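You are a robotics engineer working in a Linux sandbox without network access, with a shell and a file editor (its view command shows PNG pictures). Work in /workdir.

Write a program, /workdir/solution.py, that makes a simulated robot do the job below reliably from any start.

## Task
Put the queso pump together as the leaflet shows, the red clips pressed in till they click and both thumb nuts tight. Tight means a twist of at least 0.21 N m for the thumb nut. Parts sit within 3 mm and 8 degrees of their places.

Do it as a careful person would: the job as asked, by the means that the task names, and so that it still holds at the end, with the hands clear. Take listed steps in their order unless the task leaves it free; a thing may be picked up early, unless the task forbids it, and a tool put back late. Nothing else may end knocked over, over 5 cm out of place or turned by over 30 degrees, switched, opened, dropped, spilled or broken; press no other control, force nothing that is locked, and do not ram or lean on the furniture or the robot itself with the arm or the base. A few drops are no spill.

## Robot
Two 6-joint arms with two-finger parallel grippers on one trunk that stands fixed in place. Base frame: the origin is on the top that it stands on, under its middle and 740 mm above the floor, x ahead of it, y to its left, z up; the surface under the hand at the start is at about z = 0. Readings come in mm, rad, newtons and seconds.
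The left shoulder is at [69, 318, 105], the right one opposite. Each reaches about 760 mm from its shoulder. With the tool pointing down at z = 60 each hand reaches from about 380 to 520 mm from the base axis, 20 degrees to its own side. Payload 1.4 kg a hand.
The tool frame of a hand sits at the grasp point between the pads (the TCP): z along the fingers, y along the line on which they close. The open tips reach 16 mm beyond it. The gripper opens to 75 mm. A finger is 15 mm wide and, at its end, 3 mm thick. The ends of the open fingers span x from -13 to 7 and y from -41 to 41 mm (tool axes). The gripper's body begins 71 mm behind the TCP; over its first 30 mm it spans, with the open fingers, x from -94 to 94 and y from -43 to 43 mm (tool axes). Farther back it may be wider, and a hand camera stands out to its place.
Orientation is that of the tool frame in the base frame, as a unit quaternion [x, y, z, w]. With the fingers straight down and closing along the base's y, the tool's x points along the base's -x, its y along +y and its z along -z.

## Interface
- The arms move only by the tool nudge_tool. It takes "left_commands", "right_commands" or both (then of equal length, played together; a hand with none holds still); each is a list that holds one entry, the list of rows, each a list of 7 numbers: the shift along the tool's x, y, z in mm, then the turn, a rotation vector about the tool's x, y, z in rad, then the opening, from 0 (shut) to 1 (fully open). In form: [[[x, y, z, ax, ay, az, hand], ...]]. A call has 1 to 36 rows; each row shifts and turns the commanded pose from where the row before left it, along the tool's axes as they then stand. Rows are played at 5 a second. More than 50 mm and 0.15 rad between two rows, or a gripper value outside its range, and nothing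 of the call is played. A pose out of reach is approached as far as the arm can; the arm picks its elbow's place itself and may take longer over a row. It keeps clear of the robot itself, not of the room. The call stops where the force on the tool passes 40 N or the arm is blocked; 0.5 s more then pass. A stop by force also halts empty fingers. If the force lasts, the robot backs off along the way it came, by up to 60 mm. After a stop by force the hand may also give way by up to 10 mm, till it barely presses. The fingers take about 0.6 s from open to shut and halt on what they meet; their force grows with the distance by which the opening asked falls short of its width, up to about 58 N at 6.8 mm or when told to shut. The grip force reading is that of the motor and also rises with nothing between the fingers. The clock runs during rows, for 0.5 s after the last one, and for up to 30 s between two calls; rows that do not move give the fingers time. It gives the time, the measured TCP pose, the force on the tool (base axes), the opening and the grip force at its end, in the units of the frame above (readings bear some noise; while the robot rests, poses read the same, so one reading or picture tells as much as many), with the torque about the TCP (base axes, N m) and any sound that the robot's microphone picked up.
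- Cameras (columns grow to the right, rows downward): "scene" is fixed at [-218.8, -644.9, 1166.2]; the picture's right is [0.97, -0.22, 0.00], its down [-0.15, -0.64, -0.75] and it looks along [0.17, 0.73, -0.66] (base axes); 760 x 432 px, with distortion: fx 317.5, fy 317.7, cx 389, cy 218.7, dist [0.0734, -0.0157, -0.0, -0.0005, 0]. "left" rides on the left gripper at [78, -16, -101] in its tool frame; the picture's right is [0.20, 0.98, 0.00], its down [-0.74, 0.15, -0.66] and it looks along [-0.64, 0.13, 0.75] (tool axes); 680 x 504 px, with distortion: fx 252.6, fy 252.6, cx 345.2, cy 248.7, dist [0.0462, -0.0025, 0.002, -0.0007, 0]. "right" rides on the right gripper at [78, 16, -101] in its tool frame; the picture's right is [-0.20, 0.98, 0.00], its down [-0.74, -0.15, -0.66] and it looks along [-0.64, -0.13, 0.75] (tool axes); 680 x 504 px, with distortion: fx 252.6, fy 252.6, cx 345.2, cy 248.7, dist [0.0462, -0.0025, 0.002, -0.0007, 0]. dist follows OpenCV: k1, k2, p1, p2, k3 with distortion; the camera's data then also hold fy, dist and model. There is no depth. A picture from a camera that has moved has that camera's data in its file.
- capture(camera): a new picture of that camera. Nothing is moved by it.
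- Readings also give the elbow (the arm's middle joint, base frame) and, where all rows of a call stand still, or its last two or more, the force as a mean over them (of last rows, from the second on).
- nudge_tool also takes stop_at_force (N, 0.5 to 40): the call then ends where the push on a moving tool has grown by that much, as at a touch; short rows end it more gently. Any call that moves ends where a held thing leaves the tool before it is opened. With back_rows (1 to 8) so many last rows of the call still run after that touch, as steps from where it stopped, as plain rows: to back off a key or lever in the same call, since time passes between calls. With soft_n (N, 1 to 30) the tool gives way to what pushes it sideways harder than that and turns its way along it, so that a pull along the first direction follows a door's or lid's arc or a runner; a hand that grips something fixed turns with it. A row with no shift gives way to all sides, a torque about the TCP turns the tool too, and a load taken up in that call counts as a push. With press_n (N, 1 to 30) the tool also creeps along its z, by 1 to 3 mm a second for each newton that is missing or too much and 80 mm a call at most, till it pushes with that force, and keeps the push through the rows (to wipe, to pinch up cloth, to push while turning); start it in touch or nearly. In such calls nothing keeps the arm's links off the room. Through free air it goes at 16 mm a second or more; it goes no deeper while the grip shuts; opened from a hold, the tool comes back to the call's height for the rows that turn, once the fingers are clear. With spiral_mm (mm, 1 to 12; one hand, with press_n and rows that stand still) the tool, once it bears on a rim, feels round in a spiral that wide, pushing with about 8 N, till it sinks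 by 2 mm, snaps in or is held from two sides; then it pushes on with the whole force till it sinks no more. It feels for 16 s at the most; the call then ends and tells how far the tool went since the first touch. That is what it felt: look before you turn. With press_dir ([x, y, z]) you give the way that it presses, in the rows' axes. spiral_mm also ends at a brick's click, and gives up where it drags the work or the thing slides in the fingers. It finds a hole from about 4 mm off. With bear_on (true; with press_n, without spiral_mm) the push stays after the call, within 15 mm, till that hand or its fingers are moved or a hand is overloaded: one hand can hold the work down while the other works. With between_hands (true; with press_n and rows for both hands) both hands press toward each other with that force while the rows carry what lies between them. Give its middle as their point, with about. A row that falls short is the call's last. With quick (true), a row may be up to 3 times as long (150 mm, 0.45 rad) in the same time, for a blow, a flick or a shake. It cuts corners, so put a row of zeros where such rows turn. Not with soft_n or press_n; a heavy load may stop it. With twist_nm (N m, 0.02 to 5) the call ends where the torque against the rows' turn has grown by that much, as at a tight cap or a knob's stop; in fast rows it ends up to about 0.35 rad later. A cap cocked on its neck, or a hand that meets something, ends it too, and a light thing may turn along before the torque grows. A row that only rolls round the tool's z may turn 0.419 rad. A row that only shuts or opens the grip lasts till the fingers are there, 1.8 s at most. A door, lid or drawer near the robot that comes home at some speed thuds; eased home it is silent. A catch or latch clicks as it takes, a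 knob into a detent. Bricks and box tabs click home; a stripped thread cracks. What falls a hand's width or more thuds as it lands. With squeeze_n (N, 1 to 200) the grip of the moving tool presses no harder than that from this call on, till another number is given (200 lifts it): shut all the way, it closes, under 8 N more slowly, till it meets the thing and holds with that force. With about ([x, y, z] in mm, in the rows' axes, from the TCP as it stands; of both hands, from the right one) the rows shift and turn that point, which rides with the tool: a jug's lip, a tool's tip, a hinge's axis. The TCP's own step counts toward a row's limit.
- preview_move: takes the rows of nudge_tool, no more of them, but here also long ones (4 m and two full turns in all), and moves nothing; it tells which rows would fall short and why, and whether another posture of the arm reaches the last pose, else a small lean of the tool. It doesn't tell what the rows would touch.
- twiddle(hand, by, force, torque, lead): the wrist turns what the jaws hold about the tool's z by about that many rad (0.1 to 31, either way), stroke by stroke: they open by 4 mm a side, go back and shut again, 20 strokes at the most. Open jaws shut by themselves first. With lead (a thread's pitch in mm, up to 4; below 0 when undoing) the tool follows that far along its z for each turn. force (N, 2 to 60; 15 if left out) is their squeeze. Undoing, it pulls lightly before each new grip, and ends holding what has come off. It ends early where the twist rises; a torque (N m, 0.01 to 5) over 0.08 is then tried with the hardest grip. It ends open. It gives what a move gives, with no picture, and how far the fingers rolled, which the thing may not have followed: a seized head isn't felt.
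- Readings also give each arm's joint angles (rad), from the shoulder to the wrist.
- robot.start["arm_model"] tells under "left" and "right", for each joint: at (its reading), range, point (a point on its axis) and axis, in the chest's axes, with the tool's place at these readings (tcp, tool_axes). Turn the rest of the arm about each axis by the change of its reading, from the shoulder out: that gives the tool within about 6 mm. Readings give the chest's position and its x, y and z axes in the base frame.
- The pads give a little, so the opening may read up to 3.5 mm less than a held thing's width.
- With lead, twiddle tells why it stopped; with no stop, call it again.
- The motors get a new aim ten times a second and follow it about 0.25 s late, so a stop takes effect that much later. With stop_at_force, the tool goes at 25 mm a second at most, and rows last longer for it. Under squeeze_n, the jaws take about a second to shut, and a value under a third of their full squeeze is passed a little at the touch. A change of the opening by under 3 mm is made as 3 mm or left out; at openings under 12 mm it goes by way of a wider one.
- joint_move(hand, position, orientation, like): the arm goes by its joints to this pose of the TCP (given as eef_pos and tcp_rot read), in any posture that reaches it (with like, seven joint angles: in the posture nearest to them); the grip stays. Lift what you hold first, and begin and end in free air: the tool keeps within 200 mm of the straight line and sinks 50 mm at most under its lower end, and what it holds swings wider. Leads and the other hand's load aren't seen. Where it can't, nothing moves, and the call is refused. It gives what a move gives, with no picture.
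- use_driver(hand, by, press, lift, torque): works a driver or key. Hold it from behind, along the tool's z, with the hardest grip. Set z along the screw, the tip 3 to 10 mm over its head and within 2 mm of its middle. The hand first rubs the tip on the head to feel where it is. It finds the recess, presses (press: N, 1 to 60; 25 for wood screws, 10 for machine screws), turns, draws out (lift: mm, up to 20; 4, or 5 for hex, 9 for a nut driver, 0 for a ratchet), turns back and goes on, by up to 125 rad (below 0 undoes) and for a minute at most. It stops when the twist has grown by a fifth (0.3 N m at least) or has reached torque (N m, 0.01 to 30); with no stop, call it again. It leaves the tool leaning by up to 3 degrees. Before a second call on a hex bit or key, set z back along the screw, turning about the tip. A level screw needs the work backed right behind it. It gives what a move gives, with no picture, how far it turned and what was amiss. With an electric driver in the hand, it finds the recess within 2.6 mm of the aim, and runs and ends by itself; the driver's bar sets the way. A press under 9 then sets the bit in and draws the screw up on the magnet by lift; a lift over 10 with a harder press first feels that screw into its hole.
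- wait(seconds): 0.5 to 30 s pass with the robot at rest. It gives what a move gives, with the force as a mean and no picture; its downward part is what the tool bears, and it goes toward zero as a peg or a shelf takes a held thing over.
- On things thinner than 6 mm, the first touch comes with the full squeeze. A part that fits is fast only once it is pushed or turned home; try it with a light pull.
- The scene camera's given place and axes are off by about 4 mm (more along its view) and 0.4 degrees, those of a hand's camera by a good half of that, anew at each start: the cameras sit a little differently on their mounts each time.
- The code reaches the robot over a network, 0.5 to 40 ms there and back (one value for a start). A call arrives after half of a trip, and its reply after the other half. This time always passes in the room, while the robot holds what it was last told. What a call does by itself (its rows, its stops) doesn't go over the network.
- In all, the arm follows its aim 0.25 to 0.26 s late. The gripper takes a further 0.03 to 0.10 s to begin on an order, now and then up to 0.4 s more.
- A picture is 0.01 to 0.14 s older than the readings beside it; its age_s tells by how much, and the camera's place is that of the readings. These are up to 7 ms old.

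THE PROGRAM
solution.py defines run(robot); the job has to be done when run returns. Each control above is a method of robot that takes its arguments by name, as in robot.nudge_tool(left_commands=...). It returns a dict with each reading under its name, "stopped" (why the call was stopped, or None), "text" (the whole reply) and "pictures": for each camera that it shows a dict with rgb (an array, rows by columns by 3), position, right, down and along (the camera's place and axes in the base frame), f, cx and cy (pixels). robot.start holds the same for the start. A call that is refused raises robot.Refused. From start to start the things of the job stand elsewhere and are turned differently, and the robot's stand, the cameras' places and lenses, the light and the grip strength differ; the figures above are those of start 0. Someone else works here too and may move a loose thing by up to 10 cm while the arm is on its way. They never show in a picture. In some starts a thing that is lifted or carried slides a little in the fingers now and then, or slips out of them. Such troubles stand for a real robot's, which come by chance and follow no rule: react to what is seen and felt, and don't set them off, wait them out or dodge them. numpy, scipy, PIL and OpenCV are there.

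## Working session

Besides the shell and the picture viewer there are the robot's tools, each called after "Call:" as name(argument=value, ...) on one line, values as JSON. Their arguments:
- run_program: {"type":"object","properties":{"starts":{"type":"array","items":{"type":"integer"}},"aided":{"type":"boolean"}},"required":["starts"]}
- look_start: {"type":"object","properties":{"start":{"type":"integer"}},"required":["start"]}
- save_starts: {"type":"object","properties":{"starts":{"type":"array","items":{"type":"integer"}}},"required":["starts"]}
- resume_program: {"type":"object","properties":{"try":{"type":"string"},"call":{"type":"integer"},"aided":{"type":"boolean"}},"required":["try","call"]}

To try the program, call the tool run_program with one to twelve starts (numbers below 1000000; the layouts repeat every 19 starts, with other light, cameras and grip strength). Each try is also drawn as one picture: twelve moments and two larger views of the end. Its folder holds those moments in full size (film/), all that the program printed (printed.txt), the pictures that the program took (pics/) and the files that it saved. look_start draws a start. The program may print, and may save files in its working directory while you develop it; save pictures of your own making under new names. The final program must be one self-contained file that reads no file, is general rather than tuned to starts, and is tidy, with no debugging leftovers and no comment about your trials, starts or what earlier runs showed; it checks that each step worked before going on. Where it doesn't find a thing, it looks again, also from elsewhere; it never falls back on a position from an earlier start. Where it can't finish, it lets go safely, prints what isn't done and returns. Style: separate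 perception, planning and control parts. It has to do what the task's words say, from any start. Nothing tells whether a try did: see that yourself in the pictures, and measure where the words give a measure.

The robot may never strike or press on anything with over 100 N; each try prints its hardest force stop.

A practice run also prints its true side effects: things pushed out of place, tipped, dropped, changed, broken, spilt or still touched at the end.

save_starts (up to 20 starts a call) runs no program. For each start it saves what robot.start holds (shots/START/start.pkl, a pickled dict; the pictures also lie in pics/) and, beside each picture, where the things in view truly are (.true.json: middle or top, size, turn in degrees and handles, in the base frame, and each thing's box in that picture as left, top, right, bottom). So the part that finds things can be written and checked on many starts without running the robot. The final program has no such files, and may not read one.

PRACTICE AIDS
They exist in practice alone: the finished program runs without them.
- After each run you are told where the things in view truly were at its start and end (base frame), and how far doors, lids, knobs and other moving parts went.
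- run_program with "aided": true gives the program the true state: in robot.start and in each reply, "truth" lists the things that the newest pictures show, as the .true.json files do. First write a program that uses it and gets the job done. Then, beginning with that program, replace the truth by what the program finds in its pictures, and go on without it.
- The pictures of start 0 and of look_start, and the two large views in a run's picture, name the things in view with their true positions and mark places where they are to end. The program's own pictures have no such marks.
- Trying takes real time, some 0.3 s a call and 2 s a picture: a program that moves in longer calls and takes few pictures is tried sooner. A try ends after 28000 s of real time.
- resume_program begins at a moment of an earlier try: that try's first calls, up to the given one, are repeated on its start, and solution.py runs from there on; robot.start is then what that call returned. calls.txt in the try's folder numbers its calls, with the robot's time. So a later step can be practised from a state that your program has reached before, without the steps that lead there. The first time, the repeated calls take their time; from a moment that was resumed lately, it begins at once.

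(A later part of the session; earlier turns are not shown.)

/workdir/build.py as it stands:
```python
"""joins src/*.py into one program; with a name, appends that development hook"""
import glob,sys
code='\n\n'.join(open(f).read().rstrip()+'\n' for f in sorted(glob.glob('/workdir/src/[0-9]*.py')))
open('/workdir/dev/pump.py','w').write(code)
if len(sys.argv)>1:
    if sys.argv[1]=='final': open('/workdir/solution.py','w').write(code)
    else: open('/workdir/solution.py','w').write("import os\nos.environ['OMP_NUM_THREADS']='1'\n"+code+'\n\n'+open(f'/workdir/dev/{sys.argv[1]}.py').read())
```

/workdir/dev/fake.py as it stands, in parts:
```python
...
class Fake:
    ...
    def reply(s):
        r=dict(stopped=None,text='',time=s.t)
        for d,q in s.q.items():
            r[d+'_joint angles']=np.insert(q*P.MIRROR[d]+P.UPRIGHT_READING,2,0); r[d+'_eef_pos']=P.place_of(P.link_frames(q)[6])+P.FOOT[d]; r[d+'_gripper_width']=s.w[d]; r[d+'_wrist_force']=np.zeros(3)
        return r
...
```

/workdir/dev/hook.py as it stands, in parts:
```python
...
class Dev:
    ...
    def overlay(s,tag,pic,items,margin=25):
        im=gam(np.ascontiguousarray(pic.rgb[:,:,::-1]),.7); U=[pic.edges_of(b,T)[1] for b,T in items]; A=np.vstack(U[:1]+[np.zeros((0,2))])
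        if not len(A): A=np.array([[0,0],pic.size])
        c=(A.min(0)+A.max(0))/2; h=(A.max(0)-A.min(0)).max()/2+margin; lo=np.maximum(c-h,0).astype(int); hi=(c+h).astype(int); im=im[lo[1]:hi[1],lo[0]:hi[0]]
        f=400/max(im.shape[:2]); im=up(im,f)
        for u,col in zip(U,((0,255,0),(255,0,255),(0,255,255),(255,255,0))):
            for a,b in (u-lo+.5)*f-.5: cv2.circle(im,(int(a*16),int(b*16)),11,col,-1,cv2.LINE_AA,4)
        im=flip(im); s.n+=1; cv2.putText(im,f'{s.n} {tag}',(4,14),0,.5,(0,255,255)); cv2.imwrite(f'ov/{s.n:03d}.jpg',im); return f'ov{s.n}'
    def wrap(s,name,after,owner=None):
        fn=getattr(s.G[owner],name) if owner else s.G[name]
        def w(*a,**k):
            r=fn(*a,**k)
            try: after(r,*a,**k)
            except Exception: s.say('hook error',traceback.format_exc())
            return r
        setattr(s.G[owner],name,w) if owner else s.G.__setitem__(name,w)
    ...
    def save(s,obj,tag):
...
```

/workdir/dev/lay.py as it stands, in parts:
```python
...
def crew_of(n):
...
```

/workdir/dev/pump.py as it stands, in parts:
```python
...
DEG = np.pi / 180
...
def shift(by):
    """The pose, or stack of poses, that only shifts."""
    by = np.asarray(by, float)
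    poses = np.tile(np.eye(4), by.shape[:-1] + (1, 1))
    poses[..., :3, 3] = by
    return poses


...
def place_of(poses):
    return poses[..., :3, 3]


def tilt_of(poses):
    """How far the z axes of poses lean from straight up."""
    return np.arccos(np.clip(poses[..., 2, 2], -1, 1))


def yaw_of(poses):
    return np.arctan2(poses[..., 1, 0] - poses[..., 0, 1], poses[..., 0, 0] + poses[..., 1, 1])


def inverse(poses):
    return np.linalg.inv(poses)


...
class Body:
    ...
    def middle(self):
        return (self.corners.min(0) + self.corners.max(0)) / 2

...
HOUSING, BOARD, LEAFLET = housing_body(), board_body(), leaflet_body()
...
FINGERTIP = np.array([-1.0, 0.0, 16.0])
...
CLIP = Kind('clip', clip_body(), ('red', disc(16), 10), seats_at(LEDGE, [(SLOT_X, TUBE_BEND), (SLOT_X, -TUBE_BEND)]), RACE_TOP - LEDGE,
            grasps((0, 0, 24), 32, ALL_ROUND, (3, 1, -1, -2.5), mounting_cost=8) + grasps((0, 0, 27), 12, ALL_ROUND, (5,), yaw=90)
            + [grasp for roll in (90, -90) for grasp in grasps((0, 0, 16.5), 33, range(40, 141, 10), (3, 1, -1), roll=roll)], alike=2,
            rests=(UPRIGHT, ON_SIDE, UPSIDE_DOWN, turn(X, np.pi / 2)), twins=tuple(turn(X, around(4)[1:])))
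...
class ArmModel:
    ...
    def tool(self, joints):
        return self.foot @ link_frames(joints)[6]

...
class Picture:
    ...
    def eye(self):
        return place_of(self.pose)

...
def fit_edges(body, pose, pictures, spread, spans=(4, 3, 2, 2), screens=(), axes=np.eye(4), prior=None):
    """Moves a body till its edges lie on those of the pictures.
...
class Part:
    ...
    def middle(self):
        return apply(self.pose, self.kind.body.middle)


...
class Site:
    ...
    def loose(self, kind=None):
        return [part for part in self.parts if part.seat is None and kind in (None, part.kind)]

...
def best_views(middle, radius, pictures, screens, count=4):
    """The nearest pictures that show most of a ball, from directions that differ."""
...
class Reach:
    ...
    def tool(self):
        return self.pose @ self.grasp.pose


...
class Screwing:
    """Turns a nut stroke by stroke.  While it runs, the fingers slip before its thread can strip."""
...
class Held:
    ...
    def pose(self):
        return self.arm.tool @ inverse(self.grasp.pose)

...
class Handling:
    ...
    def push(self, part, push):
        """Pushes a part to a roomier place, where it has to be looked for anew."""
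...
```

```bash
cd /workdir && cat src/85_handling.py src/90_job.py; for f in hook watch h_job lay t_plan ov ck; do echo "#### $f"; cat dev/$f.py; done
```

```text
# ----------------------------------------------------------------------------------------------
# Job: taking a part, putting it down, putting it in
# ----------------------------------------------------------------------------------------------

class Handling:
    """Does things with parts, and keeps the site's record of them true."""

    HOVER = 3.5
    HARDEST = 200

    def __init__(self, crew):
        self.crew, self.site = crew, crew.site
        self.last_seen = None        # where a part was when it went missing
        self.tried = []              # poses of the tool from which nothing has come

    def tries_like(self, tool):
        return sum(norm(step_between(other, tool, FINGERTIP) * (90, 90, 90, 1, 1, 1)) < 45 for other in self.tried)

    def first_allowed(self, reaches):
        """The cheapest reach that the robot allows; those like earlier tries count as dearer."""
        reaches = sorted(reaches, key=lambda reach: reach.cost + 1.5 * self.tries_like(reach.tool))
        return next((reach for reach in reaches[:40] if self.crew.arms[reach.side].may_reach(reach.tool)), None)

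    def choose(self, parts, sides=None):
        """The part that is easiest to take and put in, and the reach for it if there is any."""
        crew = self.crew
        owners = {reach: part for part in parts for reach in crew.planner(part.kind, part).picks(part.pose, sides, crew.working)}
        reach = self.first_allowed(owners)
        return owners.get(reach, parts[0]), reach

    def lose(self, part, place):
        self.site.parts.remove(part)
        self.last_seen = place

    def look_again(self, part, pictures, twins=False):
        if not pictures or not follow_part(part, pictures, self.site, twins):
            self.lose(part, part.middle)
            raise Setback('it is not where it was')

    def inspect(self, part):
        """Looks at a part from two sides, so as to be sure how it lies."""
        facing = part.pose[:3, 0] if part.kind is CLIP else Z
        part.close_ups = self.crew.look_around(apply(part.pose, part.kind.skin[::5]), 2, part, facing=facing)
        self.look_again(part, part.close_ups, twins=True)

    def fetch(self, kind):
        """Takes a loose part, or does what it needs first: a close look, or a push."""
        part, reach = self.choose(self.site.loose(kind))
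        failures = sum(norm(apply(tool, FINGERTIP) - part.middle) < kind.body.radius + 10 for tool in self.tried)
        if not part.close_ups and (not reach or failures or kind.twins or not kind.rests_flat(part.pose)):
            self.inspect(part)
        elif (not reach or failures > 3) and (push := self.choose_push(part)):
            self.push(part, push)
        elif reach:
            self.pick(part, reach)
        else:
            part.close_ups = ()
            raise Setback('no grasp reaches it, and it cannot be pushed')

    def choose_push(self, part):
        crew = self.crew
        for push in pushes(crew.planner(part.kind, part), part, crew.planner(part.kind).navigators):
            if not self.tries_like(push.start) and all(map(crew.arms[push.side].may_reach, push.tools[[0, -1]])):
                return push
        return None

    def push(self, part, push):
        """Pushes a part to a roomier place, where it has to be looked for anew."""
        crew, arm = self.crew, self.crew.arms[push.side]
        self.tried.append(push.start)
        crew.go(arm, crew.navigator(arm).above(push.start, 30), push.OPENING)
        land(arm, push.start, 25)
        self.lose(part, part.middle + push.shift)
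        postures = arm.model.solve(push.tools)
        arm.follow(postures, 0.12, rest=1)
        arm.follow(postures[-2:-1], 0.2)
        crew.rise(arm)

    def pick(self, part, reach):
        """Takes a loose part, after a last look at it from just above."""
        crew, kind = self.crew, part.kind
        arm, pictures = crew.arms[reach.side], [] if kind.rests_flat(part.pose) else list(part.close_ups)
        self.tried.append(reach.tool)
        for _ in range(3):
            crew.go(arm, crew.navigator(arm).above(reach.tool, 45), reach.opening, rest=2)
            pictures.append(arm.picture())
            self.look_again(part, pictures)
            planned, (_, reach) = self.tried.pop(), self.choose([part], [arm.side])
            self.tried.append(reach.tool if reach else planned)
            if reach is None:
                raise Setback('the grasp does not fit')
            if norm(step_between(planned, reach.tool, FINGERTIP) * (60, 60, 60, 1, 1, 1)) < 16:
                break
        else:
            crew.go(arm, crew.navigator(arm).above(reach.tool, 45), reach.opening)
        arm.opening, part.close_ups = reach.opening, ()
        miss = land(arm, reach.tool, 25)
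        if norm(miss) > 5:
            raise Setback(f'the fingers stop {norm(miss):.0f} mm from their place')
        arm.grip(0, kind.squeeze)
        width = arm.width
        if not -5.5 < width - reach.grasp.width < 3:
            arm.grip(max(reach.opening, width + 6))
            raise Setback(f'the fingers shut to {width:.0f} mm instead of {reach.grasp.width:.0f}')
        self.site.parts.remove(part)
        self.tried.pop()
        crew.held = Held(arm, kind, first_held(reach, kind, arm.picture()), replace(reach, seat=None, lift=1.5))
        crew.rise(arm)

    def check_grasp(self):
        """Looks at the part in the hand, which may have slid; gives the picture."""
        held = self.crew.held
        picture = held.arm.picture()
        grasp = follow_held(held.kind, held.grasp, picture)
        if grasp is None:
            raise Setback('it does not show between the fingers')
        held.grasp = grasp
        return picture

    def deliver(self, to_seat=True):
        """Takes the held part to its seat, or puts it down to be taken anew."""
        held = self.crew.held
        if to_seat:
            self.check_grasp()
        reach = self.first_allowed(self.crew.planner(held.kind).places(held.arm, held.grasp, to_seat)) or held.origin
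        self.tried.append(reach.tool)
        if reach.seat is None:
            self.put_down(reach)
        else:
            self.put_in(reach)
        self.tried.pop()

    def let_go(self, opening):
        held = self.crew.held
        part = Part(held.kind, held.pose)
        held.arm.grip(max(opening, held.arm.width + 6))
        self.crew.held = None
        self.site.parts.append(part)
        self.crew.rise(held.arm)
        return part

    def put_down(self, reach):
        crew, held = self.crew, self.crew.held
        crew.go(held.arm, crew.navigator(held.arm).above(reach.tool, 20), rest=2)
        held.grasp = follow_held(held.kind, held.grasp, held.arm.picture()) or held.grasp
        tool = shift((reach.lift - 0.5) * Z) @ reach.pose @ held.grasp.pose
        held.arm.follow(line_of(held.arm, tool, Z, (15, 10, 5, 0)), 0.1, rest=1)
        self.let_go(reach.opening).pose = reach.pose

    def line_up(self, reach):
        """Brings the held part exactly over its seat; gives the run-up and the tool's pose there."""
        crew, site, held = self.crew, self.site, self.crew.held
        kind, arm = held.kind, held.arm
        up = site.housing[:3, 2]
        raised = shift((kind.entry + self.HOVER) * up)
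        tool = raised @ reach.tool
        run_up = RunUp(arm, tool, up)
        crew.go(arm, run_up.start(tool))
        for _ in range(4):
            run_up.to(tool)
            picture = self.check_grasp()
            in_hand = [(kind.body, held.pose)]
            back = register(picture, site, in_hand)
            if kind is ROLLER:
                follow_rotor([picture], site, in_hand)
            wanted = kind.nearest_alike(raised @ back @ site.seat(kind, reach.seat), held.pose)
            tool = wanted @ held.grasp.pose
            miss = step_between(wanted, held.pose, kind.lowest(wanted))
            if norm(miss[3:]) > 15 or norm(miss[:3]) > 12 * DEG:
                raise Setback('it is no longer in line with its seat')
            if norm(miss[3:5]) < 0.8 and norm(miss[:3]) * kind.body.radius < 1.0 and abs(miss[5]) < 1.5:
                break
        return run_up, tool

    def put_in(self, reach):
        """Lowers the held part onto its seat, feeling how far it goes, and lets go of it."""
        held = self.crew.held
        kind, arm = held.kind, held.arm
        run_up, tool = self.line_up(reach)
        way = kind.entry - (THREAD if kind is NUT else reach.lift)
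        arm.sounds = ''
        left = way - run_up.insert(tool, self.HOVER, way)
        if left > (min(10, way - 12) if kind in (BUSH, ROTOR, ROLLER) else 2.5):
            raise Setback(f'it sticks {left:.0f} mm above its seat')
        if kind is CLIP:
            arm.grip(0, self.HARDEST)
            if not press(arm, -run_up.direction, apply(held.pose, kind.body.middle), 42):
                raise Setback('it does not click')
        self.check_seat(self.let_go(reach.opening), reach.seat, THREAD * (kind is NUT))

    def look_at_seat(self, part, index, height=0.0):
        """Looks from several sides at a part that has been put in; gives its fit and its miss."""
        site, kind = self.site, part.kind
        part.seat, pictures = index, []
        part.pose = kind.nearest_alike(site.seat(kind, index) @ shift(height * Z), part.pose)
        for _ in range(2):
            skin = apply(part.pose, kind.skin)
            top = skin[skin[:, 2] > part.middle[2]]
            for picture in self.crew.look_around(top[::1 + len(top) // 30], 2, part, pictures):
                register(picture, site)
                pictures.append(picture)
            fit = fit_at_seat(part, part.pose @ shift(-height * Z), pictures, site)
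            miss = step_between(part.pose, fit.pose, kind.body.middle)
            seated = fit.support > 0.4 and norm(miss[3:5]) < 2.8 and miss[5] < 3.0 and norm(miss[:2]) < 6 * DEG
            if seated:
                break
        return seated, fit, miss

    def check_seat(self, part, index, height=0.0):
        """Notes a part as put in if it sits in its seat, or at a height over it."""
        seated, fit, miss = self.look_at_seat(part, index, height)
        if seated:
            part.pose = moved(part.pose, miss * (0, 0, 1, 1, 1, 0), place_of(part.pose))
        elif fit.support > 0.4:
            part.pose, part.seat = fit.pose, None
            raise Setback(f'it lies {norm(miss[3:]):.1f} mm and {norm(miss[:2]) / DEG:.0f} degrees from its seat')
        else:
            self.lose(part, part.middle)
            raise Setback('it does not show in its seat')

    def screw_down(self, nut):
        """Runs a nut down its stud and tightens it."""
        crew, site = self.crew, self.site
        if self.tried:
            self.check_seat(nut, nut.seat, THREAD)
        side, opening, tools = crew.planner(NUT, nut).stroke(site.seat(NUT, nut.seat), crew.working)
        arm, planned = crew.arms[side], site.housing
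        self.tried.append(tools[0])
        crew.go(arm, crew.navigator(arm).above(tools[0], 30), opening, rest=2)
        change = register(arm.picture(), site) @ site.housing @ inverse(planned)
        if norm(step_between(np.eye(4), change, nut.middle)[3:]) > 8:
            raise Setback('its stud is not where it was')
        land(arm, change @ tools[0], 22)
        tight = Screwing(arm, change @ tools, opening, site.seat(NUT, nut.seat)).screw(THREAD / PITCH + 3)
        crew.rise(arm)
        if not tight:
            raise Setback('it does not get tight')
        if not self.look_at_seat(nut, nut.seat)[0]:
            raise Setback('it is tight, but does not show on the cover')
        nut.tight = True
# ----------------------------------------------------------------------------------------------
# Job: the leaflet's steps
# ----------------------------------------------------------------------------------------------

class Job:
    """Goes through the steps in their order, and tries a step again after a setback."""

    MOST_MOVES = 45
    MOST_SETBACKS = 16

    def __init__(self, crew):
        self.crew, self.site, self.handling = crew, crew.site, Handling(crew)

    def assemble(self):
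        for kind in STEPS:
            while self.left_to_do(kind):
                self.advance(kind)

    def left_to_do(self, kind):
        slack = [part for part in self.site.parts if part.kind is NUT is kind and part.seat is not None and not part.tight]
        return len(self.site.open_seats(kind)) * (1 + (kind is NUT)) + len(slack)

    def advance(self, kind):
        """Gets one more part into its seat, or one more nut tight."""
        before, setbacks, in_this_grasp, astray = self.left_to_do(kind), 0, 0, False
        self.handling.tried = []
        for _ in range(self.MOST_MOVES):
            try:
                if astray:
                    find_housing_again(self.crew)
                    astray = False
                else:
                    self.next_move(kind, to_seat=in_this_grasp < 3)
            except Setback as setback:
                print(f'{kind.name}: {setback}')
                astray = astray or isinstance(setback, Astray)
                setbacks, in_this_grasp = setbacks + 1, in_this_grasp + 1
                self.regain()
            if self.left_to_do(kind) < before and not astray:
                return
            if setbacks > self.MOST_SETBACKS:
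                break
            in_this_grasp *= self.crew.held is not None
        raise Lost(f'the {kind.name} could not be put in')

    def next_move(self, kind, to_seat):
        handling = self.handling
        slack = [part for part in self.site.parts if part.kind is NUT and part.seat is not None and not part.tight]
        if slack:
            handling.screw_down(slack[0])
        elif self.crew.held:
            handling.deliver(to_seat)
        elif self.site.loose(kind) and handling.last_seen is None:
            handling.fetch(kind)
        else:
            last_seen, handling.last_seen = handling.last_seen, None
            if not hunt(self.crew, kind, last_seen, []) and not self.site.loose(kind):
                raise Lost(f'the {kind.name} is nowhere in view')

    def regain(self):
        """Gets the hand clear after a setback, and notes where a part has slipped out of it."""
        crew, held = self.crew, self.crew.held
        try:
            if held:
                held.arm.grip(0, held.kind.squeeze)
            if held and held.arm.width < min(held.grasp.width - 7, 8):
                self.handling.last_seen, crew.held = place_of(held.pose), None
            if crew.working:
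                crew.rise(crew.working)
        except Setback as setback:
            print(setback)

    def withdraw(self):
        """Puts down what is still held, and takes the hands away."""
        for _ in range(4):
            try:
                if self.crew.held:
                    self.handling.deliver(to_seat=False)
                return self.crew.park()
            except Setback as setback:
                print(setback)
                self.regain()

    def report(self):
        undone = [kind.name for kind in STEPS if self.left_to_do(kind)]
        print('not done: ' + ', '.join(undone) if undone else 'done: the pump is together and both nuts are tight')


def run(robot):
    try:
        job = Job(Crew(robot, Site(find_board(robot))))
    except Setback as setback:
        return print(f'nothing is done: {setback}')
    try:
        survey(job.crew)
        job.assemble()
    except (Setback, Lost) as trouble:
        print(trouble)
    job.withdraw()
    job.report()
#### hook
"""development: logging, overlays and checkpoints around the program whose globals are G"""
import sys,os,pickle,time,traceback,io,json
import numpy as np,cv2
from rec import Rec
from mont import gam,up,flip
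np.set_printoptions(precision=2,suppress=True,linewidth=200)
class Dev:
    def __init__(s,G,robot,record=False):
        s.G=G; s.robot=Rec(robot,record); s.out=sys.stdout; s.log=open('log.txt','w',buffering=1); s.n=0; s.t0=time.time(); s.notes=[]; s.job=None
        os.makedirs('ov',exist_ok=True)
        def pr(*a):
            m=' '.join(map(str,a)); s.notes.append(f'[{s.robot.n}] '+m); s.say('!!',m)
        G['print']=pr
        s.patch()
    def say(s,*a): print(f'[{s.robot.n} {s.robot.time:.0f}s]',*a,file=s.log)
    def overlay(s,tag,pic,items,margin=25):
        im=gam(np.ascontiguousarray(pic.rgb[:,:,::-1]),.7); U=[pic.edges_of(b,T)[1] for b,T in items]; A=np.vstack(U[:1]+[np.zeros((0,2))])
        if not len(A): A=np.array([[0,0],pic.size])
        c=(A.min(0)+A.max(0))/2; h=(A.max(0)-A.min(0)).max()/2+margin; lo=np.maximum(c-h,0).astype(int); hi=(c+h).astype(int); im=im[lo[1]:hi[1],lo[0]:hi[0]]
        f=400/max(im.shape[:2]); im=up(im,f)
        for u,col in zip(U,((0,255,0),(255,0,255),(0,255,255),(255,255,0))):
            for a,b in (u-lo+.5)*f-.5: cv2.circle(im,(int(a*16),int(b*16)),11,col,-1,cv2.LINE_AA,4)
        im=flip(im); s.n+=1; cv2.putText(im,f'{s.n} {tag}',(4,14),0,.5,(0,255,255)); cv2.imwrite(f'ov/{s.n:03d}.jpg',im); return f'ov{s.n}'
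    def wrap(s,name,after,owner=None):
        fn=getattr(s.G[owner],name) if owner else s.G[name]
        def w(*a,**k):
            r=fn(*a,**k)
            try: after(r,*a,**k)
            except Exception: s.say('hook error',traceback.format_exc())
            return r
        setattr(s.G[owner],name,w) if owner else s.G.__setitem__(name,w)
    def patch(s):
        G=s.G; g=type('g',(),G); DEG=G['DEG']
        def st(a,b,p): 
            d=G['step_between'](a,b,p); return f'{d[3:].round(1)} {(d[:3]/DEG).round(1)}deg'
        s.st=st
        s.wrap('fit_edges',lambda r,*a,**k: s.__dict__.setdefault('fits',[]).append(r) or s.fits.__delitem__(slice(0,-12)))
        sup=lambda n=1:' '.join(f'{f.support:.2f}/{f.length:.0f}' for f in s.fits[-n:])
        s.sup=sup
        exec(open('/workdir/dev/watch.py').read(),dict(G,G=G,s=s,st=st,sup=sup))
    # checkpoints
    def named(s):
        G=s.G; d={k:v for k,v in G.items() if isinstance(v,(G['Kind'],G['Body']))}
        d.update({k+'.body':v.body for k,v in list(d.items()) if isinstance(v,G['Kind'])}); d['robot']=s.robot
        d.update({'class '+k:v for k,v in G.items() if isinstance(v,type) and v.__module__==G['Kind'].__module__}); return d
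    def save(s,obj,tag):
        ids={id(v):k for k,v in s.named().items()}
        class Pk(pickle.Pickler):
            def persistent_id(p,o): return ids.get(id(o))
            def reducer_override(p,o):
                if type(o).__name__=='Job' and tag!='survey': return (_new,(type(o),),dict(o.__dict__,pictures=[]))
                if type(o).__name__ in CL and not isinstance(o,type): return (_new,(type(o),),o.__dict__)
                return NotImplemented
        CL={k[6:] for k in s.named() if k.startswith('class ')}
        with open(f'ck_{s.robot.n:04d}_{tag}.pkl','wb') as f: Pk(f).dump(obj)
    def load(s,path):
        names=s.named()
        class Un(pickle.Unpickler):
            def persistent_load(p,k): return names[k]
        s.robot.n=int(os.path.basename(path).split('_')[1])
        return Un(open(path,'rb')).load()
    def guard(s,fn):
        try: fn()
        except Exception: s.notes.append(' '.join(traceback.format_exc().split('\n')[-5:])[-300:]); s.say(traceback.format_exc())
        print(f'sim {s.robot.time:.0f}s real {time.time()-s.t0:.0f}s cpu {time.process_time():.0f}s calls {s.robot.n}; '+' | '.join(s.notes)[:700],file=s.out)
def _new(c): return c.__new__(c)
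#### watch
# what the development hook logs
def name(k): return k.name
def on_follow_part(r,part,pictures,site): s.say(' follow_part',part.kind.name,r,sup(2),part.middle.round(1),f'tilt {tilt_of(part.pose)/DEG:.0f}',s.overlay('part',pictures[-1],[(part.kind.body,part.pose)]))
s.wrap('follow_part',on_follow_part)
def on_first(r,reach,kind,pic): s.say(' first_held',sup(),st(inverse(reach.grasp.pose),inverse(r.pose),kind.body.middle),f'w {pic.opening:.1f}',s.overlay('first',pic,[(kind.body,pic.tool@inverse(r.pose))]))
s.wrap('first_held',on_first)
def on_held(r,kind,grasp,pic): s.say(' follow_held',sup(2),r and st(inverse(grasp.pose),inverse(r.pose),kind.body.middle),f'w {pic.opening:.1f}',s.overlay('held',pic,[(kind.body,pic.tool@inverse((r or grasp).pose)),(HOUSING,s.job.site.housing)],45))
s.wrap('follow_held',on_held)
s.wrap('follow_housing',lambda r,pic,site,held=(): s.say('  housing',sup(),st(site.housing,r,70*Z)))
s.wrap('land',lambda r,*a: s.say(' land miss',r.round(1)))
def on_seat(r,kind,seat,pictures,site): s.say(' at seat',kind.name,sup(),st(seat,r.pose,kind.body.middle),[s.overlay('seat',p,[(kind.body,r.pose)]) for p in pictures])
s.wrap('fit_at_seat',on_seat)
def reach_text(r): return f'{r.side} cost {r.cost:.1f} seat {r.seat} w {r.grasp.width:.0f}/{r.opening:.0f} at {place_of(r.tool).round()} lean {180-tilt_of(r.tool)/DEG:.0f}'
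s.wrap('choose',lambda r,*a: s.say('choose',r[0].kind.name,reach_text(r[1])),'Handling')
s.wrap('places',lambda r,*a: s.say('places',len(r),r and reach_text(r[0])),'Planner')
def on_run(r,self,tool,*a,**k): s.say('  run',a,'tip miss',st(tool,self.arm.tool,FINGERTIP),'F',self.arm.force)
for n in ('to','down'): s.wrap(n,on_run,'RunUp')
s.wrap('wiggle',lambda r,self,*a: s.say('  wiggle',a,place_of(self.arm.tool).round(1),'F',self.arm.force),'RunUp')
def on_send(r,self,rows,**k):
    extra={a:b for a,b in self.reply.items() if 'sound' in a or 'hear' in a}
    if r or extra: s.say('  reply',r,extra)
s.wrap('send',on_send,'Arm')
s.wrap('advance',lambda r,self,kind: (s.say('DONE',kind.name),s.save(self,kind.name)),'Job')
s.wrap('pick',lambda r,self,kind: s.save(s.job,'picked_'+kind.name),'Handling')
s.wrap('__init__',lambda r,self,*a: setattr(s,'job',self),'Job')
def on_survey(r,crew):
    s.job.pictures=r; s.save(s.job,'survey'); site=crew.site
    s.say('housing',place_of(site.housing).round(1),f'{yaw_of(site.housing)/DEG:.1f}','parts',[(p.kind.name,p.middle.round().tolist()) for p in site.parts])
s.wrap('survey',on_survey)
s.wrap('to',lambda r,self,tool,beyond=0: beyond or s.say('   joints',(1e3*(self.arm.joints-self.arm.aim)).round(1),'lag',(1e3*(self.arm.command-self.arm.motors)).round(1),'off',(1e3*self.offset).round()),'RunUp')
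s.wrap('fit_at_seat',lambda r,kind,seat,pictures,site: s.save((kind,seat,pictures,site),'seat_'+kind.name))
s.wrap('take',lambda r,self,*a: None,'Screwing')
gb=Screwing.go_back
def go_back(self): s.say(f'  twist {self.twist:.2f} span {self.span/DEG:.0f}'); gb(self)
Screwing.go_back=go_back
s.wrap('tighten',lambda r,self: s.say('  tighten',r),'Screwing')
s.wrap('press',lambda r,arm,*a: s.say('  press',r))
#### h_job
import sys; sys.path.insert(0,'/workdir/dev')
import hook
real_run=run
def run(robot):
    dev=hook.Dev(globals(),robot); dev.guard(lambda: real_run(dev.robot))
#### lay
"""all 19 layouts as (crew) for offline planning"""
from ck import *
import data
KINDS={k.name:k for k in STEPS}
def crew_of(n):
    f=files(f'0[1-9]*_start{n}/ck_*survey.pkl')
    if f and n!=6:
        job=load(f[-1]); return job.crew,job.pictures
    arms,pics,H,B,L,parts=data.calibrated(n); site=Site(B,H,True); found=pickle.load(open(f'/tmp/parts{n}.pkl','rb'))
    site.heaps=found[-1][1]; site.parts=[Part(KINDS[k],p) for k,p in found[:-1]]
    r=R(); r.start=pickle.load(open(f'/workdir/shots/{n}/start.pkl','rb')); crew=Crew(r,site)
    for s in sorted({p.arm.side for p in pics}):
        a=crew.arms[s]; a.model=arms[s]; a.aim=Crew.PARKED[s]; crew.ready.append(a); crew.working=a
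    return crew,pics
#### t_plan
from lay import *
lean=lambda T:180-tilt_of(T)/DEG
for n in [int(a) for a in sys.argv[1:]] or range(19):
    crew,_=crew_of(n); site=crew.site; t0=time.time(); line=f'{n}'
    for p in site.parts: p.pose=site.settled(p.kind,p.pose) if site.depth(p.kind,p.pose)>1 else p.pose
    for a in crew.ready: a.aim=Crew.PARKED[a.side]
    def route(arm,q,opening,load=None):
        try: crew.navigator(arm,part).route(Crew.PARKED[arm.side],q,opening,load); return ''
        except Setback: return 'NOPATH'
    for kind in STEPS:
        line+=' |'+kind.name[:3]
        while site.loose(kind):
            part=site.loose(kind)[0]; line+=' '
            for hop in range(6):
                pl=crew.planner(kind,part); rs=sorted(pl.picks(part.pose,None,crew.working),key=lambda r:r.cost)
                if not rs:
                    t1=time.time(); p=Handling(crew).choose_push(part)
                    if p: line+=f'PUSH{part.middle.round()}{p.shift[:2].round()}l{lean(p.start):.0f}z{apply(p.start,FINGERTIP)[2]:.0f}({time.time()-t1:.0f}s)'+route(crew.arms[p.side],crew.navigator(crew.arms[p.side]).above(p.start,30),6); part.pose=site.settled(kind,shift(p.shift)@part.pose); continue
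                if not rs: line+=f'NOPICK{part.middle.round()}t{tilt_of(part.pose)/DEG:.0f}'; part.seat=site.open_seats(kind)[0]; part.pose=site.seat(kind,part.seat); break
                r=rs[0]; arm=crew.arms[r.side]; crew.working=arm; ds=pl.places(arm,r.grasp); d=ds[0]; load=apply(inverse(r.grasp.pose),kind.skin)
                line+=(f'{r.cost:.0f}' if hop==0 else '>')+(r.side[0].upper() if len(crew.ready)>1 else ':')+f'{lean(r.tool):.0f}/{lean(d.tool):.0f}'+('!' if r.opening-r.grasp.width<10 else '')
                line+=route(arm,crew.navigator(arm).above(r.tool,45),r.opening)+route(arm,crew.navigator(arm).above(d.tool,20+kind.entry*(d.seat is not None)),r.grasp.width,load).lower()
                part.pose,part.seat=d.pose,d.seat
                if d.seat is not None: break
            else: line+='LOOP'; part.seat=site.open_seats(kind)[0]
    print(line if len(sys.argv)<3 else str(n)+' '+' |'.join(l for l in line.split('|') if 'PUSH' in l or 'NO' in l.upper() or 'LOOP' in l),f'{time.time()-t0:.0f}s',flush=True)
#### ov
import sys,glob,cv2; sys.path.insert(0,'/workdir/dev')
from mont import mont
d=glob.glob('/workdir/runs/'+sys.argv[1])[0]
ims=[cv2.imread(f'{d}/ov/{int(i):03d}.jpg') for i in sys.argv[2:]]
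mont(ims,min(4,len(ims)) if len(ims)!=6 else 3)
#### ck
import sys; sys.path.insert(0,'/workdir/dev')
import pump as P; from pump import *; import pickle,glob,time,hook,os
from mont import mont,up,gam,flip
from data import draw
np.set_printoptions(precision=2,suppress=True,linewidth=190)
class R:
    n=0
    class Refused(Exception): pass
    def preview_move(s,**k): return {'text':''}
def load(path):
    d=hook.Dev.__new__(hook.Dev); d.G=vars(P); d.robot=R(); return d.load(path if os.path.exists(path) else sorted(glob.glob('/workdir/runs/'+path))[0])
def files(pat): return sorted(glob.glob('/workdir/runs/'+pat))
def short(f): return f.split('/')[-2][:3]+'s'+f.split('/')[-2].split('start')[1]+':'+f.split('_')[-3 if 'seat' in f or 'picked' in f else -2]
def st(a,b,p): d=step_between(a,b,p); return f'{d[3:].round(1)} {(d[:3]/DEG).round(1)}'
```

```bash
cd /workdir && cat > dev/watch.py <<'EOF'
# what the development hook logs
def on_follow_part(r,part,pictures,site,twins=False): s.say(' follow_part',part.kind.name,r,sup(2),part.middle.round(1),f'tilt {tilt_of(part.pose)/DEG:.0f}',s.overlay('part',pictures[-1],[(part.kind.body,part.pose)]))
s.wrap('follow_part',on_follow_part)
def on_first(r,reach,kind,pic): s.say(' first_held',sup(),st(inverse(reach.grasp.pose),inverse(r.pose),kind.body.middle),f'w {pic.opening:.1f}',s.overlay('first',pic,[(kind.body,pic.tool@inverse(r.pose))]))
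s.wrap('first_held',on_first)
def on_held(r,kind,grasp,pic): s.say(' follow_held',sup(2),r and st(inverse(grasp.pose),inverse(r.pose),kind.body.middle),f'w {pic.opening:.1f}',s.overlay('held',pic,[(kind.body,pic.tool@inverse((r or grasp).pose)),(HOUSING,s.job.site.housing)],45))
s.wrap('follow_held',on_held)
s.wrap('follow_housing',lambda r,pic,site,held=(): s.say('  housing',sup(),st(site.housing,r,70*Z)))
s.wrap('land',lambda r,*a: s.say(' land miss',r.round(1)))
def on_seat(r,part,seat,pictures,site):
    kind=part.kind
    s.say(' at seat',kind.name,f'{r.support:.2f}',st(part.pose,r.pose,kind.body.middle),[s.overlay('seat',p,[(kind.body,r.pose)]) for p in pictures])
    s.save((part,seat,pictures,site),'seat_'+kind.name)
s.wrap('fit_at_seat',on_seat)
def reach_text(r): return r and f'{r.side} cost {r.cost:.1f} seat {r.seat} w {r.grasp.width:.0f}/{r.opening:.0f} at {place_of(r.tool).round()} lean {180-tilt_of(r.tool)/DEG:.0f}'
s.wrap('choose',lambda r,*a: s.say('choose',r[0].kind.name,reach_text(r[1])),'Handling')
s.wrap('places',lambda r,*a: s.say('places',len(r),r and reach_text(r[0])),'Planner')
def on_run(r,self,tool,*a,**k): s.say('  run',a,'tip miss',st(tool,self.arm.tool,FINGERTIP),'F',self.arm.force)
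for n in ('to','down'): s.wrap(n,on_run,'RunUp')
s.wrap('wiggle',lambda r,self,*a: s.say('  wiggle',a,place_of(self.arm.tool).round(1),'F',self.arm.force),'RunUp')
def on_send(r,self,rows,**k):
    extra={a:b for a,b in self.reply.items() if 'sound' in a or 'hear' in a}
    if r or extra: s.say('  reply',r,extra)
s.wrap('send',on_send,'Arm')
s.wrap('advance',lambda r,self,kind: (s.say('DONE',kind.name),s.save(self,kind.name)),'Job')
s.wrap('pick',lambda r,self,part,reach: s.save(s.job,'picked_'+part.kind.name),'Handling')
s.wrap('__init__',lambda r,self,*a: setattr(s,'job',self),'Job')
s.wrap('inspect',lambda r,self,part: (s.say('inspected',part.kind.name,[s.overlay('insp',p,[(part.kind.body,part.pose)]) for p in part.close_ups]),s.save(s.job,'insp_'+part.kind.name)),'Handling')
def on_push(r,self,part,push): s.say('PUSHED',part.kind.name,part.middle.round(),push.shift.round(),f'lean {180-tilt_of(push.start)/DEG:.0f}'); s.notes.append('push '+part.kind.name)
s.wrap('push',on_push,'Handling')
s.wrap('hunt',lambda r,crew,kind,last,*a: s.say('hunt',kind.name,last if last is None else last.round(),r,r and crew.site.parts[-1].middle.round()))
s.pictures=[]
s.wrap('calibrate',lambda r,*a: s.pictures.extend(r))
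def on_survey(r,crew):
    s.job.pictures=s.pictures; s.save(s.job,'survey'); site=crew.site; s.job.pictures=[]
    s.say('housing',place_of(site.housing).round(1),f'{yaw_of(site.housing)/DEG:.1f}','parts',[(p.kind.name,p.middle.round().tolist()) for p in site.parts])
s.wrap('survey',on_survey)
gb=Screwing.go_back
def go_back(self): s.say(f'  twist {self.twist:.2f} span {self.span/DEG:.0f}'); gb(self)
Screwing.go_back=go_back
s.wrap('tighten',lambda r,self: s.say('  tighten',r),'Screwing')
s.wrap('press',lambda r,arm,*a: s.say('  press',r))
EOF
export OMP_NUM_THREADS=1; python3 build.py h_job && cat dev/rec.py dev/fake.py && cat all_truth.txt | head -30; df -h /workdir | tail -1; du -sh runs
```

```text
"""development: records every call and reply"""
import pickle,time,os
class Rec:
    def __init__(s,robot,record=True):
        s.r=robot; s.start=robot.start; s.Refused=robot.Refused; s.f=open('rec.pkl' if record else os.devnull,'wb'); pickle.dump(('start',{},robot.start),s.f); s.n=0; s.time=robot.start.get('time',0); s.truth=[]; s.last=None
    def __getattr__(s,name):
        fn=getattr(s.r,name)
        def call(**kw):
            s.n+=1
            try: r=fn(**kw)
            except s.Refused as e:
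                pickle.dump((name,kw,('refused',str(e))),s.f); s.f.flush(); raise
            s.time=r.get('time',s.time); s.truth=r.get('truth') or s.truth; s.last=r
            pickle.dump((name,kw,r),s.f); s.f.flush(); return r
        return call
def load(path):
    out=[]
    with open(path,'rb') as f:
        while True:
            try: out.append(pickle.load(f))
            except EOFError: return out
"""development: a stand-in robot without contacts or pictures"""
import pickle,json,numpy as np
import pump as P
class Fake:
    class Refused(Exception): pass
    def __init__(s,n):
        s.start=pickle.load(open(f'/workdir/shots/{n}/start.pkl','rb')); s.start['truth']=json.load(open(f'/workdir/shots/{n}/pics/000_scene.true.json'))['things']
        s.q={d:(np.array(s.start[d+'_joint angles'])[P.READ_JOINTS]-P.UPRIGHT_READING)*P.MIRROR[d] for d in ('left','right')}; s.t=0; s.w={'left':75,'right':75}
    def reply(s):
        r=dict(stopped=None,text='',time=s.t)
        for d,q in s.q.items():
            r[d+'_joint angles']=np.insert(q*P.MIRROR[d]+P.UPRIGHT_READING,2,0); r[d+'_eef_pos']=P.place_of(P.link_frames(q)[6])+P.FOOT[d]; r[d+'_gripper_width']=s.w[d]; r[d+'_wrist_force']=np.zeros(3)
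        return r
    def nudge_tool(s,left_commands=None,right_commands=None,**kw):
        d='left' if left_commands else 'right'; rows=(left_commands or right_commands)[0]; T=P.link_frames(s.q[d])[6]; assert len(rows)<=36
        for r in rows:
            assert np.linalg.norm(r[:3])<=50 and np.linalg.norm(r[3:6])<=.15
            T=T@P.shift(r[:3])@P.turn(r[3:6]); s.w[d]=r[6]*75
        s.q[d]=P.joints_for(T); s.t+=.2*len(rows)+.5; return s.reply()
    def joint_move(s,**kw): return s.reply()
    def capture(s,camera): return s.start
--- start 0
   pump housing [325.0, 350.0, 70.0] [172.0, 166.0, 116.0] yaw -90.0 tilt 0 [12.0, 128.0] []
   bronze bush [160.0, 583.0, 13.0] [36.0, 34.0, 9.0] yaw 63.0 tilt 33 [-3.0, 30.0] []
   black rotor [311.0, 500.0, 29.0] [58.0, 58.0, 34.0] yaw -90.0 tilt 0 [12.0, 46.0] []
   white roller [249.0, 519.0, 22.0] [19.0, 18.0, 20.0] yaw -78.0 tilt 0 [12.0, 32.0] []
   white roller [147.0, 673.0, 9.0] [19.0, 18.0, 20.0] yaw 85.0 tilt 90 [0.0, 18.0] []
   white roller [145.0, 81.0, 10.0] [19.0, 18.0, 20.0] yaw 92.0 tilt 0 [0.0, 20.0] []
   white roller [388.0, 24.0, 22.0] [19.0, 18.0, 20.0] yaw 173.0 tilt 0 [12.0, 32.0] []
   blue retainer [256.0, 679.0, 22.0] [45.0, 45.0, 20.0] yaw -156.0 tilt 0 [12.0, 32.0] []
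   pump tube [421.0, 572.0, 19.0] [93.0, 164.0, 14.0] yaw 0.0 tilt 0 [12.0, 26.0] []
   clear cover [411.0, 135.0, 35.0] [172.0, 120.0, 47.0] yaw -90.0 tilt 0 [12.0, 59.0] []
   red tube clip [157.0, 248.0, 14.0] [32.0, 12.0, 33.0] yaw -166.0 tilt 90 [0.0, 27.0] []
   red tube clip [252.0, 111.0, 18.0] [32.0, 12.0, 33.0] yaw 140.0 tilt 90 [12.0, 24.0] []
   thumb nut [180.0, 432.0, 21.0] [30.0, 30.0, 18.0] yaw 88.0 tilt 0 [12.0, 30.0] []
   thumb nut [280.0, -23.0, 9.0] [30.0, 30.0, 18.0] yaw -56.0 tilt 180 [0.0, 18.0] []
   loose red shirt [272.0, -147.0, 44.0] None yaw None tilt None None ['corners', 'top_z', 'own_corners', 'lies_open', 'neck']
   brown prep board [436.0, 350.0, 6.0] [660.0, 540.0, 12.0] yaw -90.0 tilt 0 [0.0, 12.0] []
--- start 1
   pump housing [325.0, -50.0, 70.0] [172.0, 166.0, 116.0] yaw -90.0 tilt 0 [12.0, 128.0] []
   bronze bush [186.0, 276.0, 17.0] [36.0, 34.0, 9.0] yaw 147.0 tilt 0 [12.0, 21.0] []
   black rotor [250.0, 118.0, 29.0] [58.0, 58.0, 34.0] yaw 101.0 tilt 0 [12.0, 46.0] []
   white roller [478.0, 61.0, 22.0] [19.0, 18.0, 20.0] yaw 59.0 tilt 0 [12.0, 32.0] []
   white roller [191.0, 164.0, 22.0] [19.0, 18.0, 20.0] yaw -148.0 tilt 0 [12.0, 32.0] []
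   white roller [180.0, -360.0, 22.0] [19.0, 18.0, 20.0] yaw -95.0 tilt 0 [12.0, 32.0] []
   white roller [315.0, -313.0, 22.0] [19.0, 18.0, 20.0] yaw -172.0 tilt 0 [12.0, 32.0] []
   blue retainer [314.0, 244.0, 22.0] [45.0, 45.0, 20.0] yaw -55.0 tilt 0 [12.0, 32.0] []
   pump tube [421.0, 172.0, 19.0] [93.0, 164.0, 14.0] yaw 0.0 tilt 0 [12.0, 26.0] []
   clear cover [411.0, -265.0, 35.0] [172.0, 120.0, 47.0] yaw -90.0 tilt 0 [12.0, 59.0] []
   red tube clip [79.0, -53.0, 6.0] [32.0, 12.0, 33.0] yaw 41.0 tilt 90 [0.0, 12.0] []
   red tube clip [285.0, -387.0, 15.0] [32.0, 12.0, 33.0] yaw 44.0 tilt 99 [0.0, 29.0] []
/dev/vda        252G  4.7G   77G   6% /
3.2G	runs
```

```bash
cd /workdir && export OMP_NUM_THREADS=1; cat > dev/t_twin.py <<'EOF'
from lay import *
crew,pics=crew_of(8); site=crew.site
for p in site.loose(CLIP):
    screens=site.screens(p.middle,p); views=best_views(p.middle,20,pics,screens)
    about=shift(CLIP.body.middle)
    print(p.middle, p.pose[2,:3])
    for tw in (np.eye(4),)+CLIP.twins:
        f=fit_edges(CLIP.body,p.pose@about@tw@inverse(about),views,(0.1,0.1,0.1,3,3,3),(4,3,2,2),screens); print('  ',f.pose[2,:3],f'{f.support:.2f} {f.length:.0f} {f.merit:.0f}')
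EOF
python3 dev/t_twin.py; grep -n "clip" all_truth.txt | sed -n 17,18p
```

```text
[183.92 366.91  16.28] [-1. -0. -0.]
   [-1.   -0.   -0.01] 0.86 1475 827
   [-1.   -0.02 -0.05] 0.46 1576 252
   [-1.    0.01  0.01] 0.51 1478 305
   [-1.    0.01 -0.  ] 0.51 1529 329
[236.09 126.54  27.64] [-0.  1. -0.]
   [-0.01  1.   -0.  ] 0.76 819 375
   [-0.01  0.01 -1.  ] 0.63 937 306
   [-0.01 -1.    0.01] 0.67 934 343
   [-0.02 -0.01  1.  ] 0.82 725 376
148:   red tube clip [169.0, 372.0, 18.0] [32.0, 12.0, 33.0] yaw -179.0 tilt 90 [12.0, 24.0] []
149:   red tube clip [226.0, 135.0, 29.0] [32.0, 12.0, 33.0] yaw -90.0 tilt 0 [12.0, 45.0] []
```

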